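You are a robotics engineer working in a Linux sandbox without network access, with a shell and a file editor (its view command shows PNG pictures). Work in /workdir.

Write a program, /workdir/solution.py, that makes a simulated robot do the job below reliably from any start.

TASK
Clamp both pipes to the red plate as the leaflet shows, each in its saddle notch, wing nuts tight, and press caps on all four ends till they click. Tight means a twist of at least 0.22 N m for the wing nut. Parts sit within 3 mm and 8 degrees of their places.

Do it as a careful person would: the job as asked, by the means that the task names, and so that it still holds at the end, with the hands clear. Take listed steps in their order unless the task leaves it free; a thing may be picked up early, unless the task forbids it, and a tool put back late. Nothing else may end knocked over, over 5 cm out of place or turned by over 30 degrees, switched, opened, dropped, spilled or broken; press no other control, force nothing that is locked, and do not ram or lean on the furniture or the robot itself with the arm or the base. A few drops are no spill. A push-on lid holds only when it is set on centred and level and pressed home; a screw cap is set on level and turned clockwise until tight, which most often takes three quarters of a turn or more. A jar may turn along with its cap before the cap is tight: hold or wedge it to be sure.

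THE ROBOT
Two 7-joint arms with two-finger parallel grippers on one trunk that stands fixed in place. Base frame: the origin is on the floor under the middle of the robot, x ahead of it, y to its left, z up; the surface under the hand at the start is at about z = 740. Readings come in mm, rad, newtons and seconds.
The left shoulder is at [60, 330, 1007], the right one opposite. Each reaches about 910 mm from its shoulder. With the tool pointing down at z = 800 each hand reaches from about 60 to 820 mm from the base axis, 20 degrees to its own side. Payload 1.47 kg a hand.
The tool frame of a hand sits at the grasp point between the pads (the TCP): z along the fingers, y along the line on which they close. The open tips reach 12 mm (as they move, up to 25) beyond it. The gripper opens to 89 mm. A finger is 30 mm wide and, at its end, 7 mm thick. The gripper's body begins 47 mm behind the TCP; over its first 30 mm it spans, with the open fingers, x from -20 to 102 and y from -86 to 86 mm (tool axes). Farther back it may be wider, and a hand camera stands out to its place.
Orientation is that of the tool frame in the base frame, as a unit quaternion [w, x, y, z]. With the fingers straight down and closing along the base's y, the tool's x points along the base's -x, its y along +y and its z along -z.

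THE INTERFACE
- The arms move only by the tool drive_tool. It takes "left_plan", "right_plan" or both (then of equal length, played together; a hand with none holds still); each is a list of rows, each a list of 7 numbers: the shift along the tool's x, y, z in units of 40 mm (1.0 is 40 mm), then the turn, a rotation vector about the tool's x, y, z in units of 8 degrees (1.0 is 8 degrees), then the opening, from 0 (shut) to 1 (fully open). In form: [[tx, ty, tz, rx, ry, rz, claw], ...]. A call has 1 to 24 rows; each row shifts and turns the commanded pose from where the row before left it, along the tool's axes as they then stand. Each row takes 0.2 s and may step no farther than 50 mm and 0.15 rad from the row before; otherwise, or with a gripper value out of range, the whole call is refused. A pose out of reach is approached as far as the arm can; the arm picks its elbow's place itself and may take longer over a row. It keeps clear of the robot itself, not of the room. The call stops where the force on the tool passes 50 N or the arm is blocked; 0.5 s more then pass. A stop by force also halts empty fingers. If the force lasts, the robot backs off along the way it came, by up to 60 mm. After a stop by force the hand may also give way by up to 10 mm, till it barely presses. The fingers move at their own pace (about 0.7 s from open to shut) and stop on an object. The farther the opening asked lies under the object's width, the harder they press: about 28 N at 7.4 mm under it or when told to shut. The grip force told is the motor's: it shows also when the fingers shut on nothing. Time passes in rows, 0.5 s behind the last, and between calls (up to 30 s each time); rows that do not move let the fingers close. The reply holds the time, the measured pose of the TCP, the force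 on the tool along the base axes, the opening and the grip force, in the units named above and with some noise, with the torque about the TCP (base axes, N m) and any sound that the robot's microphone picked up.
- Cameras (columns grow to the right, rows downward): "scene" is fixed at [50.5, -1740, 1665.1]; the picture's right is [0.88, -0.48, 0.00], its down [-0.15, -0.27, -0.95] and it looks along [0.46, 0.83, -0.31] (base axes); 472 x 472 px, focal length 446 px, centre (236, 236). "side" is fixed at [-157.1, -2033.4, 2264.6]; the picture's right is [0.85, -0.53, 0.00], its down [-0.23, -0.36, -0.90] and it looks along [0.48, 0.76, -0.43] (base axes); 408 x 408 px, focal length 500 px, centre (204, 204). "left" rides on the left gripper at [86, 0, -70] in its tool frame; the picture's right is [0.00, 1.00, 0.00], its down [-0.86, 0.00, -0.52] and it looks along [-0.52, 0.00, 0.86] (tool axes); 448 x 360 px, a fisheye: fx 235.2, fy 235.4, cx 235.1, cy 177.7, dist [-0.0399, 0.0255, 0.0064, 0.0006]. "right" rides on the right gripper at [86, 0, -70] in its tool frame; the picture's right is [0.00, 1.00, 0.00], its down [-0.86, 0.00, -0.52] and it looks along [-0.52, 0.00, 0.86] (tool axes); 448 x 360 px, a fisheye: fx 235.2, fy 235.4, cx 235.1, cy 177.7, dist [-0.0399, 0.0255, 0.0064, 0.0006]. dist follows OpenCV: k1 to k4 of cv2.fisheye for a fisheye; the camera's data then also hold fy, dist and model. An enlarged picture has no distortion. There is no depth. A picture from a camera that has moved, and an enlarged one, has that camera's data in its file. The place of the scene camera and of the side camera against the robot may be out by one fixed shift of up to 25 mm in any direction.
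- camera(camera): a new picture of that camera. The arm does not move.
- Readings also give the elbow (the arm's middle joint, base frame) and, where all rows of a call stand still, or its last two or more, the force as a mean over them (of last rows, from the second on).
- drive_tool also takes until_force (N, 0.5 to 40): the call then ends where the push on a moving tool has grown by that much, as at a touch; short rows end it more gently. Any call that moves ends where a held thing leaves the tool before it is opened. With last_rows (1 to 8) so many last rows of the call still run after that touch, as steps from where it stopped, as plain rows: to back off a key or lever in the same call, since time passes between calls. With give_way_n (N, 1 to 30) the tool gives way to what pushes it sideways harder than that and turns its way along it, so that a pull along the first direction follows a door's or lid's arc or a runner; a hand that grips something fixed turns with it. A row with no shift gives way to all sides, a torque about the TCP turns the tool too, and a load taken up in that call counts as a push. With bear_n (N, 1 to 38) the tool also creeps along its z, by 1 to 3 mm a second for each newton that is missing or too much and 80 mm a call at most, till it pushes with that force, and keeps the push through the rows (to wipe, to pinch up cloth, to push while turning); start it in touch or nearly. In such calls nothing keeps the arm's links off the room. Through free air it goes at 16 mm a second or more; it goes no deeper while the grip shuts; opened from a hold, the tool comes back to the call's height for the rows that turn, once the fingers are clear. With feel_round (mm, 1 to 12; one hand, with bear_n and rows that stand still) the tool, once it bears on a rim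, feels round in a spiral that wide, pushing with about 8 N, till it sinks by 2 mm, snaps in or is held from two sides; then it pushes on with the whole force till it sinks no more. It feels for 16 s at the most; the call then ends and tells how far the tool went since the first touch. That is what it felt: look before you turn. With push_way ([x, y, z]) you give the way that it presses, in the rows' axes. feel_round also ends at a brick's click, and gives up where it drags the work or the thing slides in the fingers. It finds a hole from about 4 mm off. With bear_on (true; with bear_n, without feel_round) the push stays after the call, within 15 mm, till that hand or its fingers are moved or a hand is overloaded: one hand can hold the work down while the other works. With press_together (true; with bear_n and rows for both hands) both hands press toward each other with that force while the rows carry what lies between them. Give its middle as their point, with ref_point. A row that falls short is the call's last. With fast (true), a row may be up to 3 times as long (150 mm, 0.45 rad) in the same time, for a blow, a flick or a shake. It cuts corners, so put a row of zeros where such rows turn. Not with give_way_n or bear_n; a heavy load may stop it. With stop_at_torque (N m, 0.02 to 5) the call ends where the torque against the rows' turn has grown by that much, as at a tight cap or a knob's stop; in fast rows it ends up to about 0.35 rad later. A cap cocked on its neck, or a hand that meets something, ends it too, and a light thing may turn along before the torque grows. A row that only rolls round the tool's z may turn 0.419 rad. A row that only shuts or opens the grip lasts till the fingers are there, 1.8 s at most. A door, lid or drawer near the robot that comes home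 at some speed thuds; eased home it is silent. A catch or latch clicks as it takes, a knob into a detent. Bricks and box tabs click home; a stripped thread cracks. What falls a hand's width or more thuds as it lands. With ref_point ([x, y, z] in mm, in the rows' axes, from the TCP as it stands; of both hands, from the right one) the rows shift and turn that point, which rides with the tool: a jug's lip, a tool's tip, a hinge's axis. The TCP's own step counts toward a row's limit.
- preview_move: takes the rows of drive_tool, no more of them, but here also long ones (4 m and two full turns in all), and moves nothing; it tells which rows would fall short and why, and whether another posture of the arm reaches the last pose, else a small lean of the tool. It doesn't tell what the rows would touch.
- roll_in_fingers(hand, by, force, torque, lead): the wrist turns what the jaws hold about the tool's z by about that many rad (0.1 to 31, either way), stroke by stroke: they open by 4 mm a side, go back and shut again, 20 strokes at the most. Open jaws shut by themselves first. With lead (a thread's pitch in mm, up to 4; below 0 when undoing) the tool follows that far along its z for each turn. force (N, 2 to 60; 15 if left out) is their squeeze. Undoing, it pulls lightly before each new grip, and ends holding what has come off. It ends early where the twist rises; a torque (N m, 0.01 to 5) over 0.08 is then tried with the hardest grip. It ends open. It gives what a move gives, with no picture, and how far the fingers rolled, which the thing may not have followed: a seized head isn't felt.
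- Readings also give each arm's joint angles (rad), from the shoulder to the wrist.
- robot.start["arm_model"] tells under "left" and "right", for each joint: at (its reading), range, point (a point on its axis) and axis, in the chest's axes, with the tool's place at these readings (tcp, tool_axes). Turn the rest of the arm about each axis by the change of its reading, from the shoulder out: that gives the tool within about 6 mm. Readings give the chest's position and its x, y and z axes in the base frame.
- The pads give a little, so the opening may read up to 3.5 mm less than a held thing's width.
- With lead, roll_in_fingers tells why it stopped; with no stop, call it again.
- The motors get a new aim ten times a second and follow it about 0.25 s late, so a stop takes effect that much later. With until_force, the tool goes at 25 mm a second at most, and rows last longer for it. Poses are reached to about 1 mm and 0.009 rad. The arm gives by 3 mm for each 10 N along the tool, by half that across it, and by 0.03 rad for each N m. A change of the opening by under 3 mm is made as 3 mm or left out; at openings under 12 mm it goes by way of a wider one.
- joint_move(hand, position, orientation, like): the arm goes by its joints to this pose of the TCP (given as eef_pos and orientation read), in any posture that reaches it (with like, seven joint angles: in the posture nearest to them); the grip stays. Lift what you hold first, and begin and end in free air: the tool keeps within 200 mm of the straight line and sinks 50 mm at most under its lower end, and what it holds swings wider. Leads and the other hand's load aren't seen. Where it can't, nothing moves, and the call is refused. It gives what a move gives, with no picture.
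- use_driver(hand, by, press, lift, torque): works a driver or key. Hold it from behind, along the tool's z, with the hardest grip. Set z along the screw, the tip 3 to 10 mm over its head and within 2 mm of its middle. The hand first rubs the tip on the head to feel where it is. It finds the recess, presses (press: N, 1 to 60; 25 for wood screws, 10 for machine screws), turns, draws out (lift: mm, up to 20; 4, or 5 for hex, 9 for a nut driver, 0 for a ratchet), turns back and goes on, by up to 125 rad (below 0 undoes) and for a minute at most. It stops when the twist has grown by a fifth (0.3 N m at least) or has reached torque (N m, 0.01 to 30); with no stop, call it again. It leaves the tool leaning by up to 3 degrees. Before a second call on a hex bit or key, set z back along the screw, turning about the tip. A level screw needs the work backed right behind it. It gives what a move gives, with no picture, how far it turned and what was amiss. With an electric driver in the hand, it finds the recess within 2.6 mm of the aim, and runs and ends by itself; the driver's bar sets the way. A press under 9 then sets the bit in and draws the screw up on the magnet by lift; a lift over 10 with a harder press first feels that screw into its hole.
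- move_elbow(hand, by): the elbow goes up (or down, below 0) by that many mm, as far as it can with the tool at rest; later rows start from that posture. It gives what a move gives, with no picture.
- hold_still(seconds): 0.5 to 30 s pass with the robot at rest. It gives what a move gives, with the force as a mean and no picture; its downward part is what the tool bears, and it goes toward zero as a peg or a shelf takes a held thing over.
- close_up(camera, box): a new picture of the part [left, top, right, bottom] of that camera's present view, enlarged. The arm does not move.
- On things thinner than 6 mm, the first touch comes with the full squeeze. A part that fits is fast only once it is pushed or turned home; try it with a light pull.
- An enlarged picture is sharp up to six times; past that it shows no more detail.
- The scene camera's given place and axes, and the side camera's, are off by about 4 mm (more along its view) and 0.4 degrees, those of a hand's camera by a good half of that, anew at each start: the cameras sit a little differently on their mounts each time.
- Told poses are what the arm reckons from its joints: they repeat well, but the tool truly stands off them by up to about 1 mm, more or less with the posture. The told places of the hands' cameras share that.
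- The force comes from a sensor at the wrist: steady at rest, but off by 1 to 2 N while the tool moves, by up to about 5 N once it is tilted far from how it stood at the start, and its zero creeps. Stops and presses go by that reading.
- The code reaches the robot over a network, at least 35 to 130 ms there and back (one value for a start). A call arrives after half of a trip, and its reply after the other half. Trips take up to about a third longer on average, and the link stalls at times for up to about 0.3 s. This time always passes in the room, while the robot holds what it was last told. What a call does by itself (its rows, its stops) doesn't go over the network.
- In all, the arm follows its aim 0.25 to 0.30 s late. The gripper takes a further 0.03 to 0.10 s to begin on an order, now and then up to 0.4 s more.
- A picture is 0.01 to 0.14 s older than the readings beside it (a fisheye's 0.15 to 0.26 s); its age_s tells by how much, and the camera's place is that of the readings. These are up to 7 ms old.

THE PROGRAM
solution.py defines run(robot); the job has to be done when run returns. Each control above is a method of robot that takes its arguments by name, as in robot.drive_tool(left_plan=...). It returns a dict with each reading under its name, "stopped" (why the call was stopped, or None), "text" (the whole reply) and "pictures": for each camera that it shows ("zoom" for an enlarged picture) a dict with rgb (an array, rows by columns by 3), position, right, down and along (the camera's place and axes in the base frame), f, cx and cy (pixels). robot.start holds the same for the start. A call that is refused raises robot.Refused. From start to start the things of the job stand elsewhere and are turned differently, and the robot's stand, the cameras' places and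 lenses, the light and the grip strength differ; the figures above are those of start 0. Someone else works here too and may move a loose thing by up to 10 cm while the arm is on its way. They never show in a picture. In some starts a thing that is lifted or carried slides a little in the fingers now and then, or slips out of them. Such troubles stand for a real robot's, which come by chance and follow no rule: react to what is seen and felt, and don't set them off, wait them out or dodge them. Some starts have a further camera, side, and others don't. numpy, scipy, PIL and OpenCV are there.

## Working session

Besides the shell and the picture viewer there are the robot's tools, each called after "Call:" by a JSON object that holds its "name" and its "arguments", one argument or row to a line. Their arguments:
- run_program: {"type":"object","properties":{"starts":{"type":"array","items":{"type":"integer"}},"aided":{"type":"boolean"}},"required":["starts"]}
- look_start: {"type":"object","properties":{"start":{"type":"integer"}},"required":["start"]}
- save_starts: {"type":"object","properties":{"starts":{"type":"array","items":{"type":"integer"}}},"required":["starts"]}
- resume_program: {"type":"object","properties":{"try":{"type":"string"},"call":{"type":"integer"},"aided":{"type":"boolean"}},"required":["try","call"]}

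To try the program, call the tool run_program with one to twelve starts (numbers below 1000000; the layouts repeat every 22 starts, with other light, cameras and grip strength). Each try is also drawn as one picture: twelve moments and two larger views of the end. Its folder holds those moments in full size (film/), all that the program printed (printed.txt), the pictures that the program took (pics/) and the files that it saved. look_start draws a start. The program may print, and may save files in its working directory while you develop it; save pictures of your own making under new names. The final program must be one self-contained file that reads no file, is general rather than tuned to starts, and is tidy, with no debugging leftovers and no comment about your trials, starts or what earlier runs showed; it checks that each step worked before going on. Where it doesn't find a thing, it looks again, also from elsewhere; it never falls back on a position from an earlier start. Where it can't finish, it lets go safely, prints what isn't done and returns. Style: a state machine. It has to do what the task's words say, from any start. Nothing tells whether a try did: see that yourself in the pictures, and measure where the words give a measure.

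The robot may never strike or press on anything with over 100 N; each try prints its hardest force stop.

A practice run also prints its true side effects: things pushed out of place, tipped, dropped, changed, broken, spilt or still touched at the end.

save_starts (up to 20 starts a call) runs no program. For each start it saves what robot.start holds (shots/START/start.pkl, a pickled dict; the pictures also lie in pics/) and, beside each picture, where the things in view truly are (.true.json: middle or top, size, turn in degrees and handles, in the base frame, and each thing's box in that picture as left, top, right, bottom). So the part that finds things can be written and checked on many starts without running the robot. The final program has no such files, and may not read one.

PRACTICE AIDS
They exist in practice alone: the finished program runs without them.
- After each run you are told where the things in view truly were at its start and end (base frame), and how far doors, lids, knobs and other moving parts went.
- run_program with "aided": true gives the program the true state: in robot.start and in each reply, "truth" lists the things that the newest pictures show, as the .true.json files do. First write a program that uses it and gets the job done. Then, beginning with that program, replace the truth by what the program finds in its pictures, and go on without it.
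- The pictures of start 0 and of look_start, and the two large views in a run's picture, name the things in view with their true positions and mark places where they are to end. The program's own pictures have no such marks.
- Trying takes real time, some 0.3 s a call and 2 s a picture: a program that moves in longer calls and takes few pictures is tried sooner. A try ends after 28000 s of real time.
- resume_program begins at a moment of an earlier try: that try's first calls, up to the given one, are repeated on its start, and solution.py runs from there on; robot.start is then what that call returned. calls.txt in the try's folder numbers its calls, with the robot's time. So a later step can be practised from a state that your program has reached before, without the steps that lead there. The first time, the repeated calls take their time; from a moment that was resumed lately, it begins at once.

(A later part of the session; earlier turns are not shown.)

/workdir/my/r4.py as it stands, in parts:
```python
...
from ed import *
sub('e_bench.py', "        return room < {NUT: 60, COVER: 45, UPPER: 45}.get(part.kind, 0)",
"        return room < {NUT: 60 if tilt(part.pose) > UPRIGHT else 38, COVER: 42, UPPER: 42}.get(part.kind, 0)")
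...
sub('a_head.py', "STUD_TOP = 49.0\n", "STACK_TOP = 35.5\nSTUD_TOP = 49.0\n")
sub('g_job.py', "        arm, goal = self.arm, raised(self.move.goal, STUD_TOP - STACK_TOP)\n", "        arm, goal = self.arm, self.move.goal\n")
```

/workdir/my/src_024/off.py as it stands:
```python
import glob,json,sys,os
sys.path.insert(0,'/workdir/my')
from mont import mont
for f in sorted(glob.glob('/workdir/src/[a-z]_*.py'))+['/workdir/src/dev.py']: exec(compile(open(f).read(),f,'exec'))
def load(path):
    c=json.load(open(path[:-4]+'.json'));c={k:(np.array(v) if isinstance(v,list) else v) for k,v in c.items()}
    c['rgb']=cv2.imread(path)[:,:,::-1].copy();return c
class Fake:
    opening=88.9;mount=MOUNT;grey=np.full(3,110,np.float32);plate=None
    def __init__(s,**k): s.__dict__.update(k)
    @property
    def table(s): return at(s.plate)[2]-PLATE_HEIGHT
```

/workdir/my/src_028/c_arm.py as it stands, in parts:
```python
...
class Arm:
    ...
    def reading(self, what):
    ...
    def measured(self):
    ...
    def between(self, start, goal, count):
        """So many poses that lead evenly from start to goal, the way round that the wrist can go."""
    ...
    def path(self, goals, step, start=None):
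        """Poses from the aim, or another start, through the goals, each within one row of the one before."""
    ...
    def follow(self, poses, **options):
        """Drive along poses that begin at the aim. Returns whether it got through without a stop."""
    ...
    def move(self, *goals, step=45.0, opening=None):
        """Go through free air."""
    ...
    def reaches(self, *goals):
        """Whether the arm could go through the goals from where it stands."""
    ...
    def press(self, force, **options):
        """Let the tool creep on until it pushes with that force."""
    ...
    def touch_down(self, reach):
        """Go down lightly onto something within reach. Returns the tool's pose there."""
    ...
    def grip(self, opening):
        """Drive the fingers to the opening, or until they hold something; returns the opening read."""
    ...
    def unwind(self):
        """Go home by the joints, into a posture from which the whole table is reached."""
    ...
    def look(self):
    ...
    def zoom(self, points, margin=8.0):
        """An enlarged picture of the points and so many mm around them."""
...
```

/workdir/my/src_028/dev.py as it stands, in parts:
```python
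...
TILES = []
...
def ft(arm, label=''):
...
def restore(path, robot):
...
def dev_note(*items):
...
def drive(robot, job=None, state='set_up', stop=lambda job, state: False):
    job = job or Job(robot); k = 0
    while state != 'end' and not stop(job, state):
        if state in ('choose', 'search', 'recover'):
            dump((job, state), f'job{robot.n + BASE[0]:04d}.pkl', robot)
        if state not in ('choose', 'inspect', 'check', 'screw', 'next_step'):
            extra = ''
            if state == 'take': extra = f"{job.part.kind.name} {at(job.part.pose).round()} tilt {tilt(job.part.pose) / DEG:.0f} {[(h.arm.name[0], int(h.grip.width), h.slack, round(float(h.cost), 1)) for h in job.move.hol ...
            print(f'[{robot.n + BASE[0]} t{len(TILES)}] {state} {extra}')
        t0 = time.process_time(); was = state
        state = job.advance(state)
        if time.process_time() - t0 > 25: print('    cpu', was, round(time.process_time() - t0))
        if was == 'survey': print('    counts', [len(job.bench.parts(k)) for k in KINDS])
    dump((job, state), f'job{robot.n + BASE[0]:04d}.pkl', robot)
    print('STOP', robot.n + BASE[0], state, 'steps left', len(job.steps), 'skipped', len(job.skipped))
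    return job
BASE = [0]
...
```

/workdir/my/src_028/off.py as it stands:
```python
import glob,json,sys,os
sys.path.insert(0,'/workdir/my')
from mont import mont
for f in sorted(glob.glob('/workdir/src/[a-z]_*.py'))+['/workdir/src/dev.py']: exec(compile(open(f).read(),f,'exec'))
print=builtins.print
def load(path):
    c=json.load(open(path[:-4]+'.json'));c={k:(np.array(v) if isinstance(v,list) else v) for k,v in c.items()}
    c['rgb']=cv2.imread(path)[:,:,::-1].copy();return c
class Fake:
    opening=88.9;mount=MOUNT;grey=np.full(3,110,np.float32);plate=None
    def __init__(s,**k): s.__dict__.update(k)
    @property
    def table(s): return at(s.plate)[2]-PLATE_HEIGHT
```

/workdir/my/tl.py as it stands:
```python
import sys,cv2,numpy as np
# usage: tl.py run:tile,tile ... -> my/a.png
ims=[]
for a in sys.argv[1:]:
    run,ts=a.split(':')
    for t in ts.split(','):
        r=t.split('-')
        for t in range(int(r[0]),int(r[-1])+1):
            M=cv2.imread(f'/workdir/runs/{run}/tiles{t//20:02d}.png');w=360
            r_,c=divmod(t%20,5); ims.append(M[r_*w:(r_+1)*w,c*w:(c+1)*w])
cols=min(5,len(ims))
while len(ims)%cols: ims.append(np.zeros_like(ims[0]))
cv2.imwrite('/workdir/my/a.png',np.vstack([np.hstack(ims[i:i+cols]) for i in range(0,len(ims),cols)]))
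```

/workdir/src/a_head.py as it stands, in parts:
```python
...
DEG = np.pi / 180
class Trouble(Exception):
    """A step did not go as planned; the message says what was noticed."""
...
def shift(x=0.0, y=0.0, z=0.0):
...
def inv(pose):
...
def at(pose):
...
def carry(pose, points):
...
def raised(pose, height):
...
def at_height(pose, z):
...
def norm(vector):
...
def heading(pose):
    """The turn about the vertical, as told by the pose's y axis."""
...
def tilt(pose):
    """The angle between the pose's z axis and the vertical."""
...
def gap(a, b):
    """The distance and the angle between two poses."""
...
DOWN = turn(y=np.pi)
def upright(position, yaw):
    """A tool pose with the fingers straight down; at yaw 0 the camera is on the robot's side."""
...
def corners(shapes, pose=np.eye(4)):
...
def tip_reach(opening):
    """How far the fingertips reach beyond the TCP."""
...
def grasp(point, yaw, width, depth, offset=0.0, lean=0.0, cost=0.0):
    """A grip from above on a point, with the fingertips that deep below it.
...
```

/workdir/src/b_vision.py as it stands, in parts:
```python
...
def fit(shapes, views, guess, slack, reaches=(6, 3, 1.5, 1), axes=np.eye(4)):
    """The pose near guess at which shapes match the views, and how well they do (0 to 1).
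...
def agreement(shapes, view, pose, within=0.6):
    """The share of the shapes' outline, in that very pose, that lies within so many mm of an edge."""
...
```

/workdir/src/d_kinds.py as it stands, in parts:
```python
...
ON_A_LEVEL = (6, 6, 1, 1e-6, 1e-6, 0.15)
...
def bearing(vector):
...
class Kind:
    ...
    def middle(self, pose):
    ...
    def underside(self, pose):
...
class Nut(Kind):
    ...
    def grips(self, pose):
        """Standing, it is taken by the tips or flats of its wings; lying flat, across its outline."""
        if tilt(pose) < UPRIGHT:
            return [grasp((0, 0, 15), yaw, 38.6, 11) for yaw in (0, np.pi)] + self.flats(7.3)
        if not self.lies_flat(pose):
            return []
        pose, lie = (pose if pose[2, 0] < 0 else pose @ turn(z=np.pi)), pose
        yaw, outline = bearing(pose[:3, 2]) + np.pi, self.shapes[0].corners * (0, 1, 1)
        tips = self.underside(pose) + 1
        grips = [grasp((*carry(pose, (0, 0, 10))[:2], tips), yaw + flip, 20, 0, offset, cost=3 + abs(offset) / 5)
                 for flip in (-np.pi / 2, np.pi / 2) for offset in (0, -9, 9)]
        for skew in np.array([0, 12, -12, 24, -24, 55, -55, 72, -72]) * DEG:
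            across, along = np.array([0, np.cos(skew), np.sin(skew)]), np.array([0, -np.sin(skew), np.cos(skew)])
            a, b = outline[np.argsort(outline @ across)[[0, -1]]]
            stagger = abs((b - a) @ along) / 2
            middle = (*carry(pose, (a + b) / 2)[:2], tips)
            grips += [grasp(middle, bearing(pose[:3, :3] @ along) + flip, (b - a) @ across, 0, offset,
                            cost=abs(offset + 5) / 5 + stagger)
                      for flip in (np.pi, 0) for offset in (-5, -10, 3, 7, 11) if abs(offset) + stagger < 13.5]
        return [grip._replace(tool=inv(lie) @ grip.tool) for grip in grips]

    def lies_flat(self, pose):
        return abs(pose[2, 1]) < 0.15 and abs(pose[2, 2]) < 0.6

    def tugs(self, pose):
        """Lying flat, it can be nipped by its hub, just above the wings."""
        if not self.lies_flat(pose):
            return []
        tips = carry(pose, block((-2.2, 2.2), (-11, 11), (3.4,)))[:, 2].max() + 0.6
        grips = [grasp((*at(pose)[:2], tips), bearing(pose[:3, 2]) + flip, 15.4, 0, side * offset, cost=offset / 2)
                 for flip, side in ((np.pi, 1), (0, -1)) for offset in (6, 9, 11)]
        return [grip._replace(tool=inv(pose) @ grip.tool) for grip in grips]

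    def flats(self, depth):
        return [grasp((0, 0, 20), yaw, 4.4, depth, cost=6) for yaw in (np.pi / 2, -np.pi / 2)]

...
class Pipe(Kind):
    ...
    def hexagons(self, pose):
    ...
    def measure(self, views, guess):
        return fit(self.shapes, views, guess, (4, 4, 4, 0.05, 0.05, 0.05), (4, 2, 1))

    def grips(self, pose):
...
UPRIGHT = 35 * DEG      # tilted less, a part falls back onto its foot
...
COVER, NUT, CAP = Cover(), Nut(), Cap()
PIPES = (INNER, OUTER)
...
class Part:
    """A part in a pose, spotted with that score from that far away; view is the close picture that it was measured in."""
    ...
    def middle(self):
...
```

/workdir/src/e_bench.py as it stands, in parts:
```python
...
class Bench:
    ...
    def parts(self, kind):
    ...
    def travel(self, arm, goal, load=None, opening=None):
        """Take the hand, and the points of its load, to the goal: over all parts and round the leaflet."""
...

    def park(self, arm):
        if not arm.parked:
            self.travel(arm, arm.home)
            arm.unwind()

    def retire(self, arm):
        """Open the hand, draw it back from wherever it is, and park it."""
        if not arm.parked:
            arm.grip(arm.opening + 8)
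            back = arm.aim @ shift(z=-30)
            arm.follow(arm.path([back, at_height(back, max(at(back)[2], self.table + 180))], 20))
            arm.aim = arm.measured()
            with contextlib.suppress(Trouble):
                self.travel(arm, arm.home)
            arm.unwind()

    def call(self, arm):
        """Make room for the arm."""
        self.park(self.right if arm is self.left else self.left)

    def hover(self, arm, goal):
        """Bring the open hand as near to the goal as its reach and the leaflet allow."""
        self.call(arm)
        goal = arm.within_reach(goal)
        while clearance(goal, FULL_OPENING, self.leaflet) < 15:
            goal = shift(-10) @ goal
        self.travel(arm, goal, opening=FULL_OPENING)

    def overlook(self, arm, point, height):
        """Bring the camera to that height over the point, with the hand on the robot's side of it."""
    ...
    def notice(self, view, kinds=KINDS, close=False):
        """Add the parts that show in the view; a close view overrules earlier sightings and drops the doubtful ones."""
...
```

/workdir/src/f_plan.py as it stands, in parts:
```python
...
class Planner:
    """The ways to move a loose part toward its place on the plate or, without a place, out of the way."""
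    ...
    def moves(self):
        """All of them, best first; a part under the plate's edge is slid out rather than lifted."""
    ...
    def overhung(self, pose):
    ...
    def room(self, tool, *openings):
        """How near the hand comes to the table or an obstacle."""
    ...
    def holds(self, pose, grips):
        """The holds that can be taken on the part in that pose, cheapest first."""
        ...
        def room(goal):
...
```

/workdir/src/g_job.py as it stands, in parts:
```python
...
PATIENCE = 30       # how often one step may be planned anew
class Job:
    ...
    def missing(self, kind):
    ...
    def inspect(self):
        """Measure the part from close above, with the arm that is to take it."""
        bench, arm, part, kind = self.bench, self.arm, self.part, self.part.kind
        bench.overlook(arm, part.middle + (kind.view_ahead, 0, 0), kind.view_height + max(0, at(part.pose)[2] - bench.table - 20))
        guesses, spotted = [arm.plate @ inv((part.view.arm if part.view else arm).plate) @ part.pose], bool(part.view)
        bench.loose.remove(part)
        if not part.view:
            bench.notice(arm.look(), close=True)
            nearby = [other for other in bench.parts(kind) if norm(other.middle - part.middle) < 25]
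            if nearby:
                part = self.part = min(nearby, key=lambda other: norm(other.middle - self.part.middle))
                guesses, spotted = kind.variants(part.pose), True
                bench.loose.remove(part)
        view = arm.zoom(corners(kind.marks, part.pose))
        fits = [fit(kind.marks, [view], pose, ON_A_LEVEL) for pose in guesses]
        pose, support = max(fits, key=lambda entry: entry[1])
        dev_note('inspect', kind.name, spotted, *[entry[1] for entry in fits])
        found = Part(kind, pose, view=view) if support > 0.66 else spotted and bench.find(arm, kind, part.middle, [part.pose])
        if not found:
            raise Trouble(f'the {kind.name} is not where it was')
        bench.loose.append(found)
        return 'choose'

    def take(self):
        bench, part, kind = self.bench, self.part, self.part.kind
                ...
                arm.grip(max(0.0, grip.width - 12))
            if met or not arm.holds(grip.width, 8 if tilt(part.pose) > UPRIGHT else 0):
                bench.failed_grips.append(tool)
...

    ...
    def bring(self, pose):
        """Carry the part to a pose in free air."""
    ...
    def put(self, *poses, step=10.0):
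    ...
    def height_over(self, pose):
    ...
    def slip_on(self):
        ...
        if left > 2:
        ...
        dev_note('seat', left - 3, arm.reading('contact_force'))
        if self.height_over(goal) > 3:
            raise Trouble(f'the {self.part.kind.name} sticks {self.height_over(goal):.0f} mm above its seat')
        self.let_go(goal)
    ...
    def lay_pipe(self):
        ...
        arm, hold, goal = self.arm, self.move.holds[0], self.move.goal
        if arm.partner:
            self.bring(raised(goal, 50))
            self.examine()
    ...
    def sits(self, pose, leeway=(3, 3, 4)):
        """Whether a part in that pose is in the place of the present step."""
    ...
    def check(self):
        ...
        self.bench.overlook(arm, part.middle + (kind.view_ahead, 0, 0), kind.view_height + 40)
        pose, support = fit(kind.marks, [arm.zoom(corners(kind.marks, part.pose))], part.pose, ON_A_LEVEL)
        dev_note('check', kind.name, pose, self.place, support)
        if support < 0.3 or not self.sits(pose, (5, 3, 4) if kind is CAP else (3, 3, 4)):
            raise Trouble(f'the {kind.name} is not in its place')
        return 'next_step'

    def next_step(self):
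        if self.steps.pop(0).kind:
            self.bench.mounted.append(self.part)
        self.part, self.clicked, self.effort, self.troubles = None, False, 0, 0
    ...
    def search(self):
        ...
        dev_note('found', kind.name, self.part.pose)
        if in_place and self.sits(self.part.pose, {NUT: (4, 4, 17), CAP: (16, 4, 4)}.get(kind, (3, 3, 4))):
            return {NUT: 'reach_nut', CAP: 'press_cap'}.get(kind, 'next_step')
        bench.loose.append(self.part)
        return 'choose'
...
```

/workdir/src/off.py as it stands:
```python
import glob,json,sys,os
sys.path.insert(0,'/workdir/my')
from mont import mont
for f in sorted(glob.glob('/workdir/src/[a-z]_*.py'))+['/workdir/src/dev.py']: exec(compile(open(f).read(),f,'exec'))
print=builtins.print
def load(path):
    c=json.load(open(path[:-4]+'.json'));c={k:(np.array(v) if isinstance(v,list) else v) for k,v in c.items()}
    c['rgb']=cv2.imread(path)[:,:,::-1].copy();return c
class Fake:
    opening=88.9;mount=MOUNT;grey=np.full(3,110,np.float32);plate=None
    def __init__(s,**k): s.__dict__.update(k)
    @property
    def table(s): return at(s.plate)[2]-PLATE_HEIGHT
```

View /workdir/my/a.png

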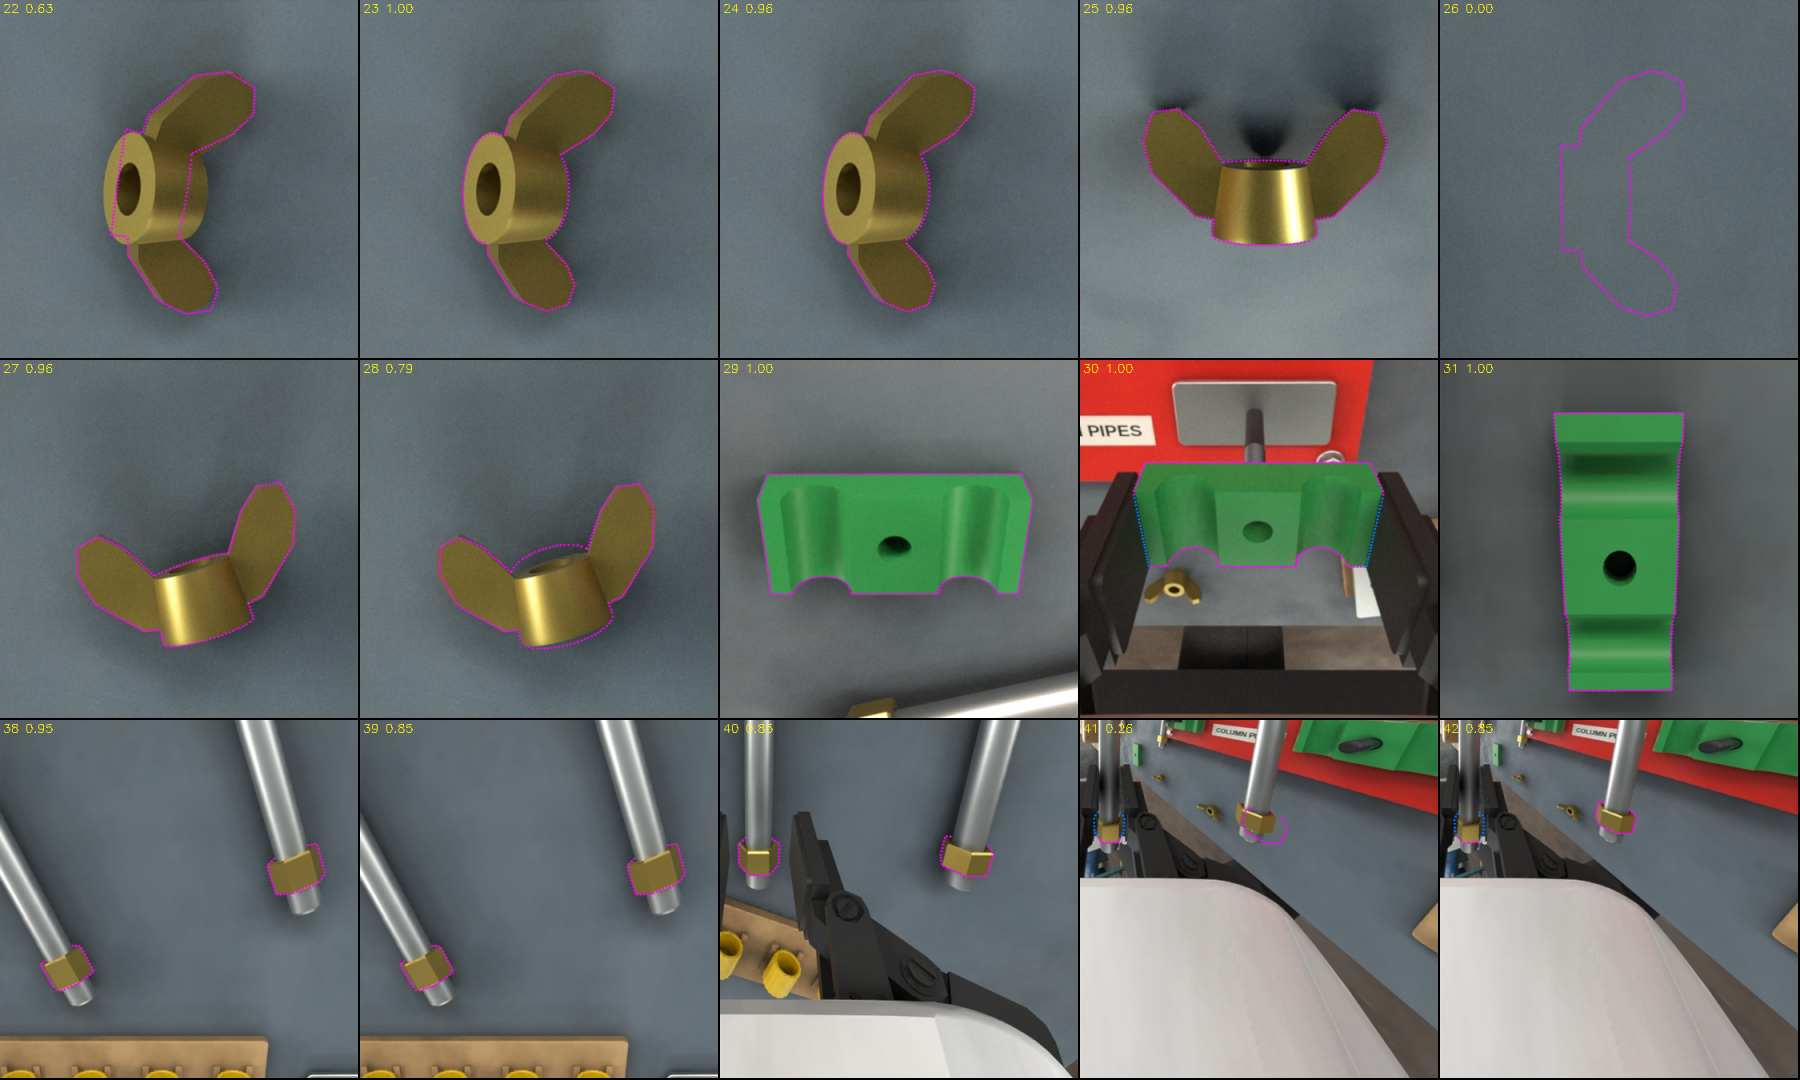

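```bash
cd /workdir/src; cat > t9.py <<'EOF'
exec(open('off.py').read())
for f in sorted(glob.glob('/workdir/runs/029_start8/job0[01]*.pkl'))[:14]:
    job,st=restore(f,None); b=job.bench
    print(f[-8:-4],st,[(p.middle.round().tolist(),round(p.score,2),round(p.distance) if p.distance<1e9 else 'inf',bool(p.view)) for p in b.parts(NUT)])
EOF
python3 t9.py; cd ..; grep -h -A7 '^\[141' runs/029_start9/log.txt | cut -c1-150; for k in 'inner pipe' 'outer pipe'; do grep -h "check $k" runs/02[89]_*/log.txt | cut -c21-80; echo; done; grep -h 'seat' runs/02[89]_*/log.txt | awk '{print $2}' | sort -n | tail -22 | tr '\n' ' '
```

```text
0069 choose [([439.0, 52.0, 748.0], 0.83, 337, False), ([449.0, 3.0, 748.0], 0.79, 341, False)]
0072 choose [([439.0, 52.0, 748.0], 0.88, 170, False), ([447.0, 3.0, 748.0], 1.0, 0, True)]
0086 choose [([439.0, 52.0, 748.0], 0.88, 170, False), ([369.0, -21.0, 748.0], 1.0, 0, False)]
0091 choose [([368.0, -21.0, 748.0], 0.87, 199, False), ([437.0, 52.0, 748.0], 1.0, 0, True)]
0099 recover [([368.0, -21.0, 748.0], 0.87, 199, False)]
0103 search [([368.0, -21.0, 748.0], 0.87, 199, False)]
0105 choose [([368.0, -21.0, 748.0], 0.87, 199, False), ([357.0, -119.0, 748.0], 0.82, 366, False), ([389.0, -51.0, 748.0], 0.7, 340, False)]
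0110 choose [([368.0, -21.0, 748.0], 0.87, 'inf', False), ([358.0, -120.0, 748.0], 0.89, 189, False), ([389.0, -53.0, 748.0], 1.0, 0, True)]
0122 choose [([368.0, -21.0, 748.0], 0.87, 'inf', False), ([358.0, -120.0, 748.0], 0.89, 189, False), ([427.0, 116.0, 748.0], 1.0, 0, False)]
0125 recover [([427.0, 116.0, 748.0], 1.0, 0, False), ([358.0, -120.0, 748.0], 0.88, 198, False)]
0129 search [([427.0, 116.0, 748.0], 1.0, 0, False), ([358.0, -120.0, 748.0], 0.88, 198, False)]
0153 choose [([427.0, 116.0, 748.0], 1.0, 0, False), ([358.0, -120.0, 748.0], 0.88, 198, False)]
0156 choose [([358.0, -120.0, 748.0], 0.88, 198, False), ([426.0, 116.0, 748.0], 1.0, 0, True)]
0170 choose [([358.0, -120.0, 748.0], 0.88, 198, False), ([404.0, -40.0, 749.0], 1.0, 0, False)]
[141 t30] slip_on 
    held lower saddle d [0.82 0.01 0.82] r [-0.  0.  0.] 1.00
    enter 0.00 [ 0.1  0.1 -0.1]
    seat 3.92 [0.3 0.7 0.2]
slip_on: the lower saddle sticks 4 mm above its seat
[147 t31] recover 
[147 t31] set_down 
    left 6.97
 d [-0.93  0.25  0.19] r [-0.   -0.   -0.12] 1.00
 d [-0.6   0.26  0.31] r [-0.   -0.   -0.41] 0.99
 d [-0.8   0.91  0.93] r [-0.   -0.   -0.16] 0.99
 d [-0.93  0.35  1.03] r [ 0.   -0.   -0.27] 1.00
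 d [-0.4   0.35  0.72] r [ 0.   -0.   -0.25] 1.00
 d [-0.56 -0.17  0.22] r [-0.   -0.    0.52] 1.00
 d [-0.76  1.8   0.8 ] r [-0.   -0.   -0.76] 0.81
 d [-1.07  0.13  0.83] r [ 0.   -0.   -0.22] 0.99
 d [-1.02  0.3   0.16] r [-0.   -0.   -0.14] 1.00
 d [-0.82  1.26  0.45] r [ 0.   -0.    0.06] 0.99
 d [-0.51 -0.04  0.7 ] r [-0.  -0.  -0.2] 0.99
 d [-0.52  0.87  0.73] r [-0.   -0.   -0.23] 0.99
 d [-2.99  0.13  0.66] r [-0.   -0.   -0.68] 1.00
 d [-0.35 -0.42  0.41] r [ 0.  -0.   0.2] 1.00
 d [-0.97  0.36  0.82] r [ 0.   -0.   -0.29] 0.97
 d [-0.88  0.1   0.82] r [-0.   -0.   -0.33] 0.94
 d [-0.47  0.73  0.78] r [-0.    0.   -0.09] 0.82
 d [-0.56  0.22  0.74] r [ 0.   -0.   -0.16] 1.00
 d [-0.66  1.23  0.48] r [ 0.   -0.   -0.21] 1.00

 d [-0.73  0.97 -0.12] r [-0.   -0.   -0.33] 0.80
 d [-1.93  0.05 -0.42] r [-0.   -0.    0.12] 0.79
 d [-0.77 -0.55  0.01] r [ 0.   -0.    0.15] 0.83
 d [-0.86  0.53  0.14] r [-0.   -0.   -0.02] 0.80
 d [-0.82  0.93 -0.27] r [-0.    0.   -0.14] 0.67
 d [-1.09  1.05 -0.46] r [-0.    0.   -0.24] 0.76
 d [-0.38 -0.78  0.68] r [ 0.   -0.    0.25] 0.86
 d [-0.84  0.41  0.04] r [-0.    0.   -0.17] 0.67
 d [-0.27 -0.43  0.3 ] r [ 0.   -0.   -0.23] 0.86
 d [-0.89  0.95 -0.33] r [-0.   -0.    0.05] 0.73
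 d [-1.19 -0.79 -0.02] r [-0.    0.    0.29] 0.80
 d [-0.42  0.14  0.98] r [ 0.   -0.   -0.36] 0.83
 d [-0.84 -0.49 -0.08] r [-0.   -0.   -0.11] 0.86
 d [-0.82 -0.18 -0.03] r [-0.    0.   -0.24] 0.74
 d [-0.99  0.34 -0.65] r [-0.    0.   -0.23] 0.71
 d [-1.04 -0.29 -0.5 ] r [-0.   -0.   -0.17] 0.59
 d [-0.6  -1.03  0.86] r [-0.   -0.    0.52] 0.81
 d [-0.99 -0.31  0.72] r [-0.   -0.   -0.52] 0.81
 d [-1.34  0.31 -0.68] r [-0.    0.   -0.29] 0.64

1.39 1.40 1.40 1.53 1.54 1.55 1.56 1.57 1.57 1.61 1.61 1.66 1.66 1.69 1.71 1.82 1.94 1.99 2.07 2.26 3.56 3.92 
```

```bash
cd /workdir; ls shots/0 shots/0/pics 2>/dev/null; python3 -c "
import json,glob
for f in glob.glob('shots/0/**/*.true.json',recursive=True)[:4]:
    d=json.load(open(f)); print(f); print(json.dumps(d)[:1500])
"; ls start0/pics; grep -n -i -E 'truth|place' my/*.py | head -20
```

```text
shots/0:
pics
start.pkl

shots/0/pics:
000_left.json
000_left.png
000_right.json
000_right.png
000_scene.json
000_scene.png
000_side.json
000_side.png
000_left.json
000_left.png
000_right.json
000_right.png
000_scene.json
000_scene.png
000_side.json
000_side.png
my/ed.py:5:        s=s.replace(a,b)
my/g1.py:12:    if i<5: return place(s,x[:4])
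my/g1.py:13:    return place([v*[1,1,-1]+[0,0,x[10]] for v in s],x[4:8])
my/g2.py:11:    return place(nut(x[6:]),x[:3]+(0 if i<4 else np.array([-0.7,0.4,-0.3])),RR(x))
my/g5.py:16:    model=lambda x,i:place(hexes(*x[4:]),x)
my/g5.py:19:    def m2(y,i): return place(tube(hx[4],*y[:4]),hx,Rz(hx[3]+y[5])@Ry(y[4]))
my/geo.py:8:def place(so,x,R=None):
my/r1.py:101:        """Look the whole table over; each turn does so from other places."""
my/r2.py:5:'''    def seats(self, place):
my/r2.py:13:    def seats(self, place):
my/r4.py:6:sub('d_kinds.py', "        return [place @ turn(z=yaw * DEG) for yaw in range(0, 360, 45)]",
my/r4.py:7:"        return [raised(place, STUD_TOP - STACK_TOP) @ turn(z=yaw * DEG) for yaw in range(0, 360, 45)]",
my/r4.py:8:'''        """The poses in which the part sits in its place."""''', '''        """The poses in which the part can be set on its place."""''',
```

View /workdir/start0/pics/000_left.png

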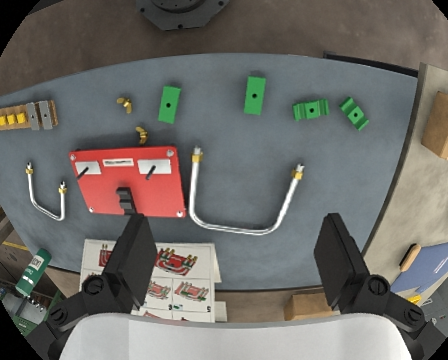

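```bash
cd /workdir/src; cat > /tmp/p.py <<'EOF'
import sys; sys.path.insert(0,'/workdir/my'); from ed import *
between('d_kinds.py','''        """Standing, it is taken by the tips or flats of its wings; lying flat''','''    def flats(self, depth):''','''        """Standing, it is taken by the tips or flats of its wings; lying flat, across its outline."""
        if tilt(pose) < UPRIGHT:
            return [grasp((0, 0, 15), yaw, 38.6, 11) for yaw in (0, np.pi)] + self.flats(7.3)
        grips = [grasp(middle, yaw + flip, width, 0, offset, cost=abs(offset + 5) / 5 + stagger)
                 for middle, yaw, width, stagger in self.spans(pose, (0, 12, -12, 24, -24, 55, -55, 72, -72))
                 for flip in (np.pi, 0) for offset in (-5, -10, 3, 7, 11) if abs(offset) + stagger < 13.5]
        grips += [grasp((*carry(pose, (0, 0, 10))[:2], middle[2]), yaw + flip, 20, 0, offset, cost=3 + abs(offset) / 5)
                  for middle, yaw, _, _ in self.spans(pose, (0,)) for flip in (-np.pi / 2, np.pi / 2) for offset in (0, -9, 9)]
        return [grip._replace(tool=inv(pose) @ grip.tool) for grip in grips]

    def tugs(self, pose):
        """With its wings under the plate's edge, it is taken by them with the very edges of the pads."""
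        grips = [grasp(middle, yaw + flip, width, 0, side * offset, side * 8 * DEG, 2 * (offset + stagger - 10))
                 for middle, yaw, width, stagger in self.spans(pose, range(-15, 16, 5))
                 for flip, side in ((np.pi, 1), (0, -1)) for offset in range(10, 19) if offset + stagger < 19]
        return [grip._replace(tool=inv(pose) @ grip.tool) for grip in grips]

    def spans(self, pose, skews):
        """How fingers that are skewed by so many degrees would span a nut that lies flat.

        Gives the point for the tips, the direction of the wings, the width, and how staggered the two contacts are.
        """
        if abs(pose[2, 1]) > 0.15 or abs(pose[2, 2]) > 0.6:
            return
        outline = self.shapes[0].corners * (0, 1, 1)
        for skew in np.array(skews) * DEG:
            across, along = np.array([0, np.cos(skew), np.sin(skew)]), np.array([0, -np.sin(skew), np.cos(skew)])
            a, b = outline[np.argsort(outline @ across)[[0, -1]]]
            yield ((*carry(pose, (a + b) / 2)[:2], self.underside(pose) + 1), bearing(pose[:3, :3] @ along),
                   (b - a) @ across, abs((b - a) @ along) / 2)

''')
sub('d_kinds.py','''        return fit(self.shapes, views, guess, (4, 4, 4, 0.05, 0.05, 0.05), (4, 2, 1))
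''','''        pose, support = fit(self.shapes, views, guess, (4, 4, 4, 0.05, 0.05, 0.05), (4, 2, 1))
        return pose, (2 * support + np.mean([agreement(self.marks, view, pose, 1) for view in views])) / 3
''')
between('e_bench.py','''    def park(self, arm):''','''    def call(self, arm):''','''    def park(self, arm):
        """Go as far toward home as the arm's posture allows, and the rest of the way by the joints."""
        if not arm.parked:
            high = at_height(arm.aim, max(at(arm.aim)[2], self.table + 180))
            goals = (arm.home, shift(at(arm.home)[0] - at(high)[0]) @ high)
            with contextlib.suppress(Trouble):
                self.travel(arm, next((goal for goal in goals if arm.reaches(high, goal)), high))
            arm.unwind()

    def retire(self, arm):
        """Open the hand, draw it back from wherever it is, and park it."""
        if not arm.parked:
            arm.grip(arm.opening + 8)
            back = arm.aim @ shift(z=-30)
            arm.follow(arm.path([back, at_height(back, max(at(back)[2], self.table + 180))], 20))
            arm.aim = arm.measured()
            self.park(arm)

''')
sub('e_bench.py','''            goal = shift(-10) @ goal
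        self.travel''','''            goal = shift(-10) @ goal
        if not arm.parked and not arm.reaches(goal):
            self.park(arm)
        self.travel''')
sub('g_job.py','''        if not found:
            raise Trouble(f'the {kind.name} is not where it was')
        bench.loose.append(found)
        return 'choose'
''','''        if found:
            bench.loose.append(found)
        elif self.missing(kind):
            raise Trouble(f'the {kind.name} is not where it was')
        return 'choose'
''',
'''arm.holds(grip.width, 8 if tilt(part.pose) > UPRIGHT else 0)''','''arm.holds(grip.width, 12 if tilt(part.pose) > UPRIGHT else 0)''',
'''        if self.height_over(goal) > 3:
''','''        if self.height_over(goal) > 5.5:
''',
'''        if arm.partner:
            self.bring(raised(goal, 50))''','''        if gap(arm.aim @ self.held, goal)[0] < 6:
            self.put(raised(arm.aim @ self.held, 3), raised(goal, 3))
        elif arm.partner:
            self.bring(raised(goal, 50))''',
'''        pose, support = fit(kind.marks, [arm.zoom(corners(kind.marks, part.pose))], part.pose, ON_A_LEVEL)
        dev_note('check\'''','''        view = arm.zoom(corners(kind.marks, part.pose))
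        pose, support = fit(kind.marks, [view], part.pose, ON_A_LEVEL)
        dev_note('check\'''',
'''            raise Trouble(f'the {kind.name} is not in its place')
        return 'next_step'
''','''            raise Trouble(f'the {kind.name} is not in its place')
        if kind in PIPES and np.abs(kind.hexagons(inv(self.place) @ pose)[:, 0]).max() > 2.4 and self.effort < PATIENCE / 2:
            self.bench.loose.append(Part(kind, pose, view=view))
            return 'choose'
        return 'next_step'
''',
'''        if in_place and self.sits(self.part.pose, {NUT''','''        if kind is self.steps[0].kind and self.sits(self.part.pose, {NUT''',
'''.get(kind, 'next_step')
        bench.loose.append(self.part)''','''.get(kind, 'check')
        bench.loose.append(self.part)''',
'''self.sits(pose, (5, 3, 4) if kind is CAP else (3, 3, 4))''','''self.sits(pose, (5, 3, 4) if kind in (CAP, *PIPES) else (3, 3, 4))''')
sub('dev.py','''            print(f'[{robot.n + BASE[0]} t{len(TILES)}] {state} {extra}')
''','''            print(f'[{robot.n + BASE[0]} t{len(TILES)}] {state} {extra}')
        if state == 'check' and job.part.kind in PIPES: print('    joints', job.arm.reading('joint angles'))
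''')
EOF
python3 /tmp/p.py && cat > t9.py <<'EOF'
exec(open('off.py').read())
for r,n in (('028_start19',79),('029_start19',75),('029_start19',93),('029_start19',119),('028_start19',104)):
    job,st=restore(f'/workdir/runs/{r}/job{n:04d}.pkl',None); b=job.bench; b.failed_grips=[]
    part=min(b.parts(NUT),key=lambda p:norm(p.middle[:2]-(455,-62))); t=time.time()
    P=Planner(b,part); print(n,P.overhung(part.pose),part.middle, at(b.plate))
    for m in itertools.islice(P.moves(),1):
        h=m.holds[0]; T=part.pose@h.grip.tool
        print('  ',m.state,h.arm.name,round(h.grip.width,1),h.slack,round(h.cost,1),round(h.grip.cost,1),'room',round(P.room(T,h.grip.width,h.grip.width+h.slack),1),'tool',at(T),'lean',round(tilt(T@DOWN)/DEG),'yaw',round(heading(T)/DEG),'goal',at(m.goal),round(time.time()-t,1))
EOF
python3 t9.py
cat > x9.py <<'EOF'
@guarded
def run(robot):
    job = drive(robot, stop=lambda job, state: state == 'take')
    b, arm = job.bench, job.arm
    part = job.part
    for force in (4, 10):
        top = carry(part.pose, (0, 0, 3)); top[2] = corners(NUT.shapes, part.pose)[:, 2].max()
        tool = upright(top + (-10, 0, tip_reach(0)), np.pi)
        b.travel(arm, raised(tool, 30), opening=0); arm.move(raised(tool, 5))
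        print('touch', at(arm.touch_down(9)) - at(tool)); arm.press(force); ft(arm)
        arm.follow(arm.path([shift(-20) @ arm.aim], 3), bear_n=force); ft(arm)
        arm.aim = arm.measured(); arm.move(raised(arm.aim, 40))
        b.overlook(arm, part.middle + (10, 0, 0), 170)
        b.loose.remove(part); b.notice(arm.look(), close=True)
        new = min(b.parts(NUT), key=lambda p: norm(p.middle - part.middle))
        v = arm.zoom(corners(NUT.marks, new.pose), 25); new.pose, s = fit(NUT.marks, [v], new.pose, ON_A_LEVEL)
        print('moved', new.middle - part.middle, s); part = new
EOF
bash /workdir/my/mk.sh x9.py
```

```text
79 True [457.68 -62.4  748.99] [556.55   1.19 766.14]
   slide right 38.5 14 14.7 10.4 room 1.6 tool [449.49 -62.95 767.78] lean 8 yaw 180 goal [407.41 -61.63 749.28] 1.8
75 True [457.08 -63.06 747.88] [556.64   1.03 766.14]
   slide left 38.5 14 12.9 8.4 room 1.4 tool [449.9  -63.61 766.67] lean 8 yaw 180 goal [406.8  -62.29 748.17] 1.7
93 True [457.96 -64.09 747.92] [556.64   1.03 766.14]
   slide left 38.5 14 14.8 10.4 room 1.5 tool [449.76 -64.62 766.71] lean 8 yaw 180 goal [407.68 -63.31 748.21] 1.7
119 True [458.94 -65.43 748.07] [556.64   1.03 766.14]
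   slide right 38.5 14 17.0 12.4 room 1.3 tool [449.74 -65.89 766.64] lean 8 yaw 179 goal [408.67 -64.59 748.15] 1.7
104 True [461.74 -64.18 747.35] [556.55   1.19 766.14]
```

Call:
{"name": "run_program", "arguments": {
  "starts": [19,41]
}}

```text
start 19: the program ran to its end; ended at 172 s after 104 calls; force stops 0; side effects: none; picture: runs/030_start19/film.png
truly, at the start (base frame, mm): 
truly, at the end (base frame, mm): 
STOP 87 take steps left 15 skipped 0
touch [ 1.3  -0.79 -1.24]
moved [-17.01   0.81  -0.64] 0.8160919540229885
EXC Trouble the left hand did not touch what it should have ['run:2290', 'run:2342', 'touch_down:785']

start 41: the program ran to its end; ended at 164 s after 102 calls; force stops 0; side effects: none; picture: runs/030_start41/film.png
truly, at the start (base frame, mm): 
truly, at the end (base frame, mm): 
STOP 86 take steps left 15 skipped 0
touch [ 0.97  0.26 -2.1 ]
moved [-18.56   1.59  -1.02] 0.8522727272727273
EXC Trouble the left hand did not touch what it should have ['run:2290', 'run:2342', 'touch_down:785']
```

```bash
cd /workdir; cat runs/030_start19/log.txt runs/030_start41/log.txt | cut -c1-170; tail -12 runs/030_start19/calls.txt; python3 my/tl.py 030_start19:14-17 030_start41:14-17
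```

```text
[0 t0] set_up 
    plate touch -1.97
    plate touch -0.34
[52 t14] survey 
    counts [1, 1, 2, 2, 2, 4, 2]
    inspect wing nut True 0.86 0.70
STOP 87 take steps left 15 skipped 0
touch [ 1.3  -0.79 -1.24]
    press []
 F [-1.27  0.86  5.12] T [0.03, -0.02, 0.0] w 0.0 g 22.1 p [443.5 -64.3 779.2]
 F [-0.03  0.01  0.12] T [-0.01, -0.01, -0.01] w 0.0 g 22.5 p [423.3 -63.6 777.4]
moved [-17.01   0.81  -0.64] 0.8160919540229885
EXC Trouble the left hand did not touch what it should have ['run:2290', 'run:2342', 'touch_down:785']
[0 t0] set_up 
    short [-2.7 -1.4  0.8] 0.36 [-0.3  0.2 -0.1] [ 0.24  0.39  0.21  1.24 -0.08  1.52  0.43]
    plate touch -1.07
    plate touch 0.19
[53 t14] survey 
    counts [1, 1, 2, 2, 2, 4, 2]
    inspect wing nut True 0.83 0.67
STOP 86 take steps left 15 skipped 0
touch [ 0.97  0.26 -2.1 ]
    press []
 F [-1.01  0.48  3.65] T [0.0, -0.03, 0.02] w 0.0 g 21.8 p [442.1 -64.2 779. ]
 F [-0.31  0.17  0.38] T [0.0, -0.03, 0.01] w 0.0 g 22.3 p [422.3 -63.  777.4]
moved [-18.56   1.59  -1.02] 0.8522727272727273
EXC Trouble the left hand did not touch what it should have ['run:2290', 'run:2342', 'touch_down:785']
93 156.8 s drive_tool
94 158.1 s hold_still
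95 160.1 s drive_tool
96 161.4 s hold_still
97 162.6 s drive_tool
98 162.8 s preview_move
99 164.7 s drive_tool
100 164.8 s camera
101 165.5 s close_up
102 167.7 s drive_tool
103 168.9 s drive_tool
104 171.6 s drive_tool
```

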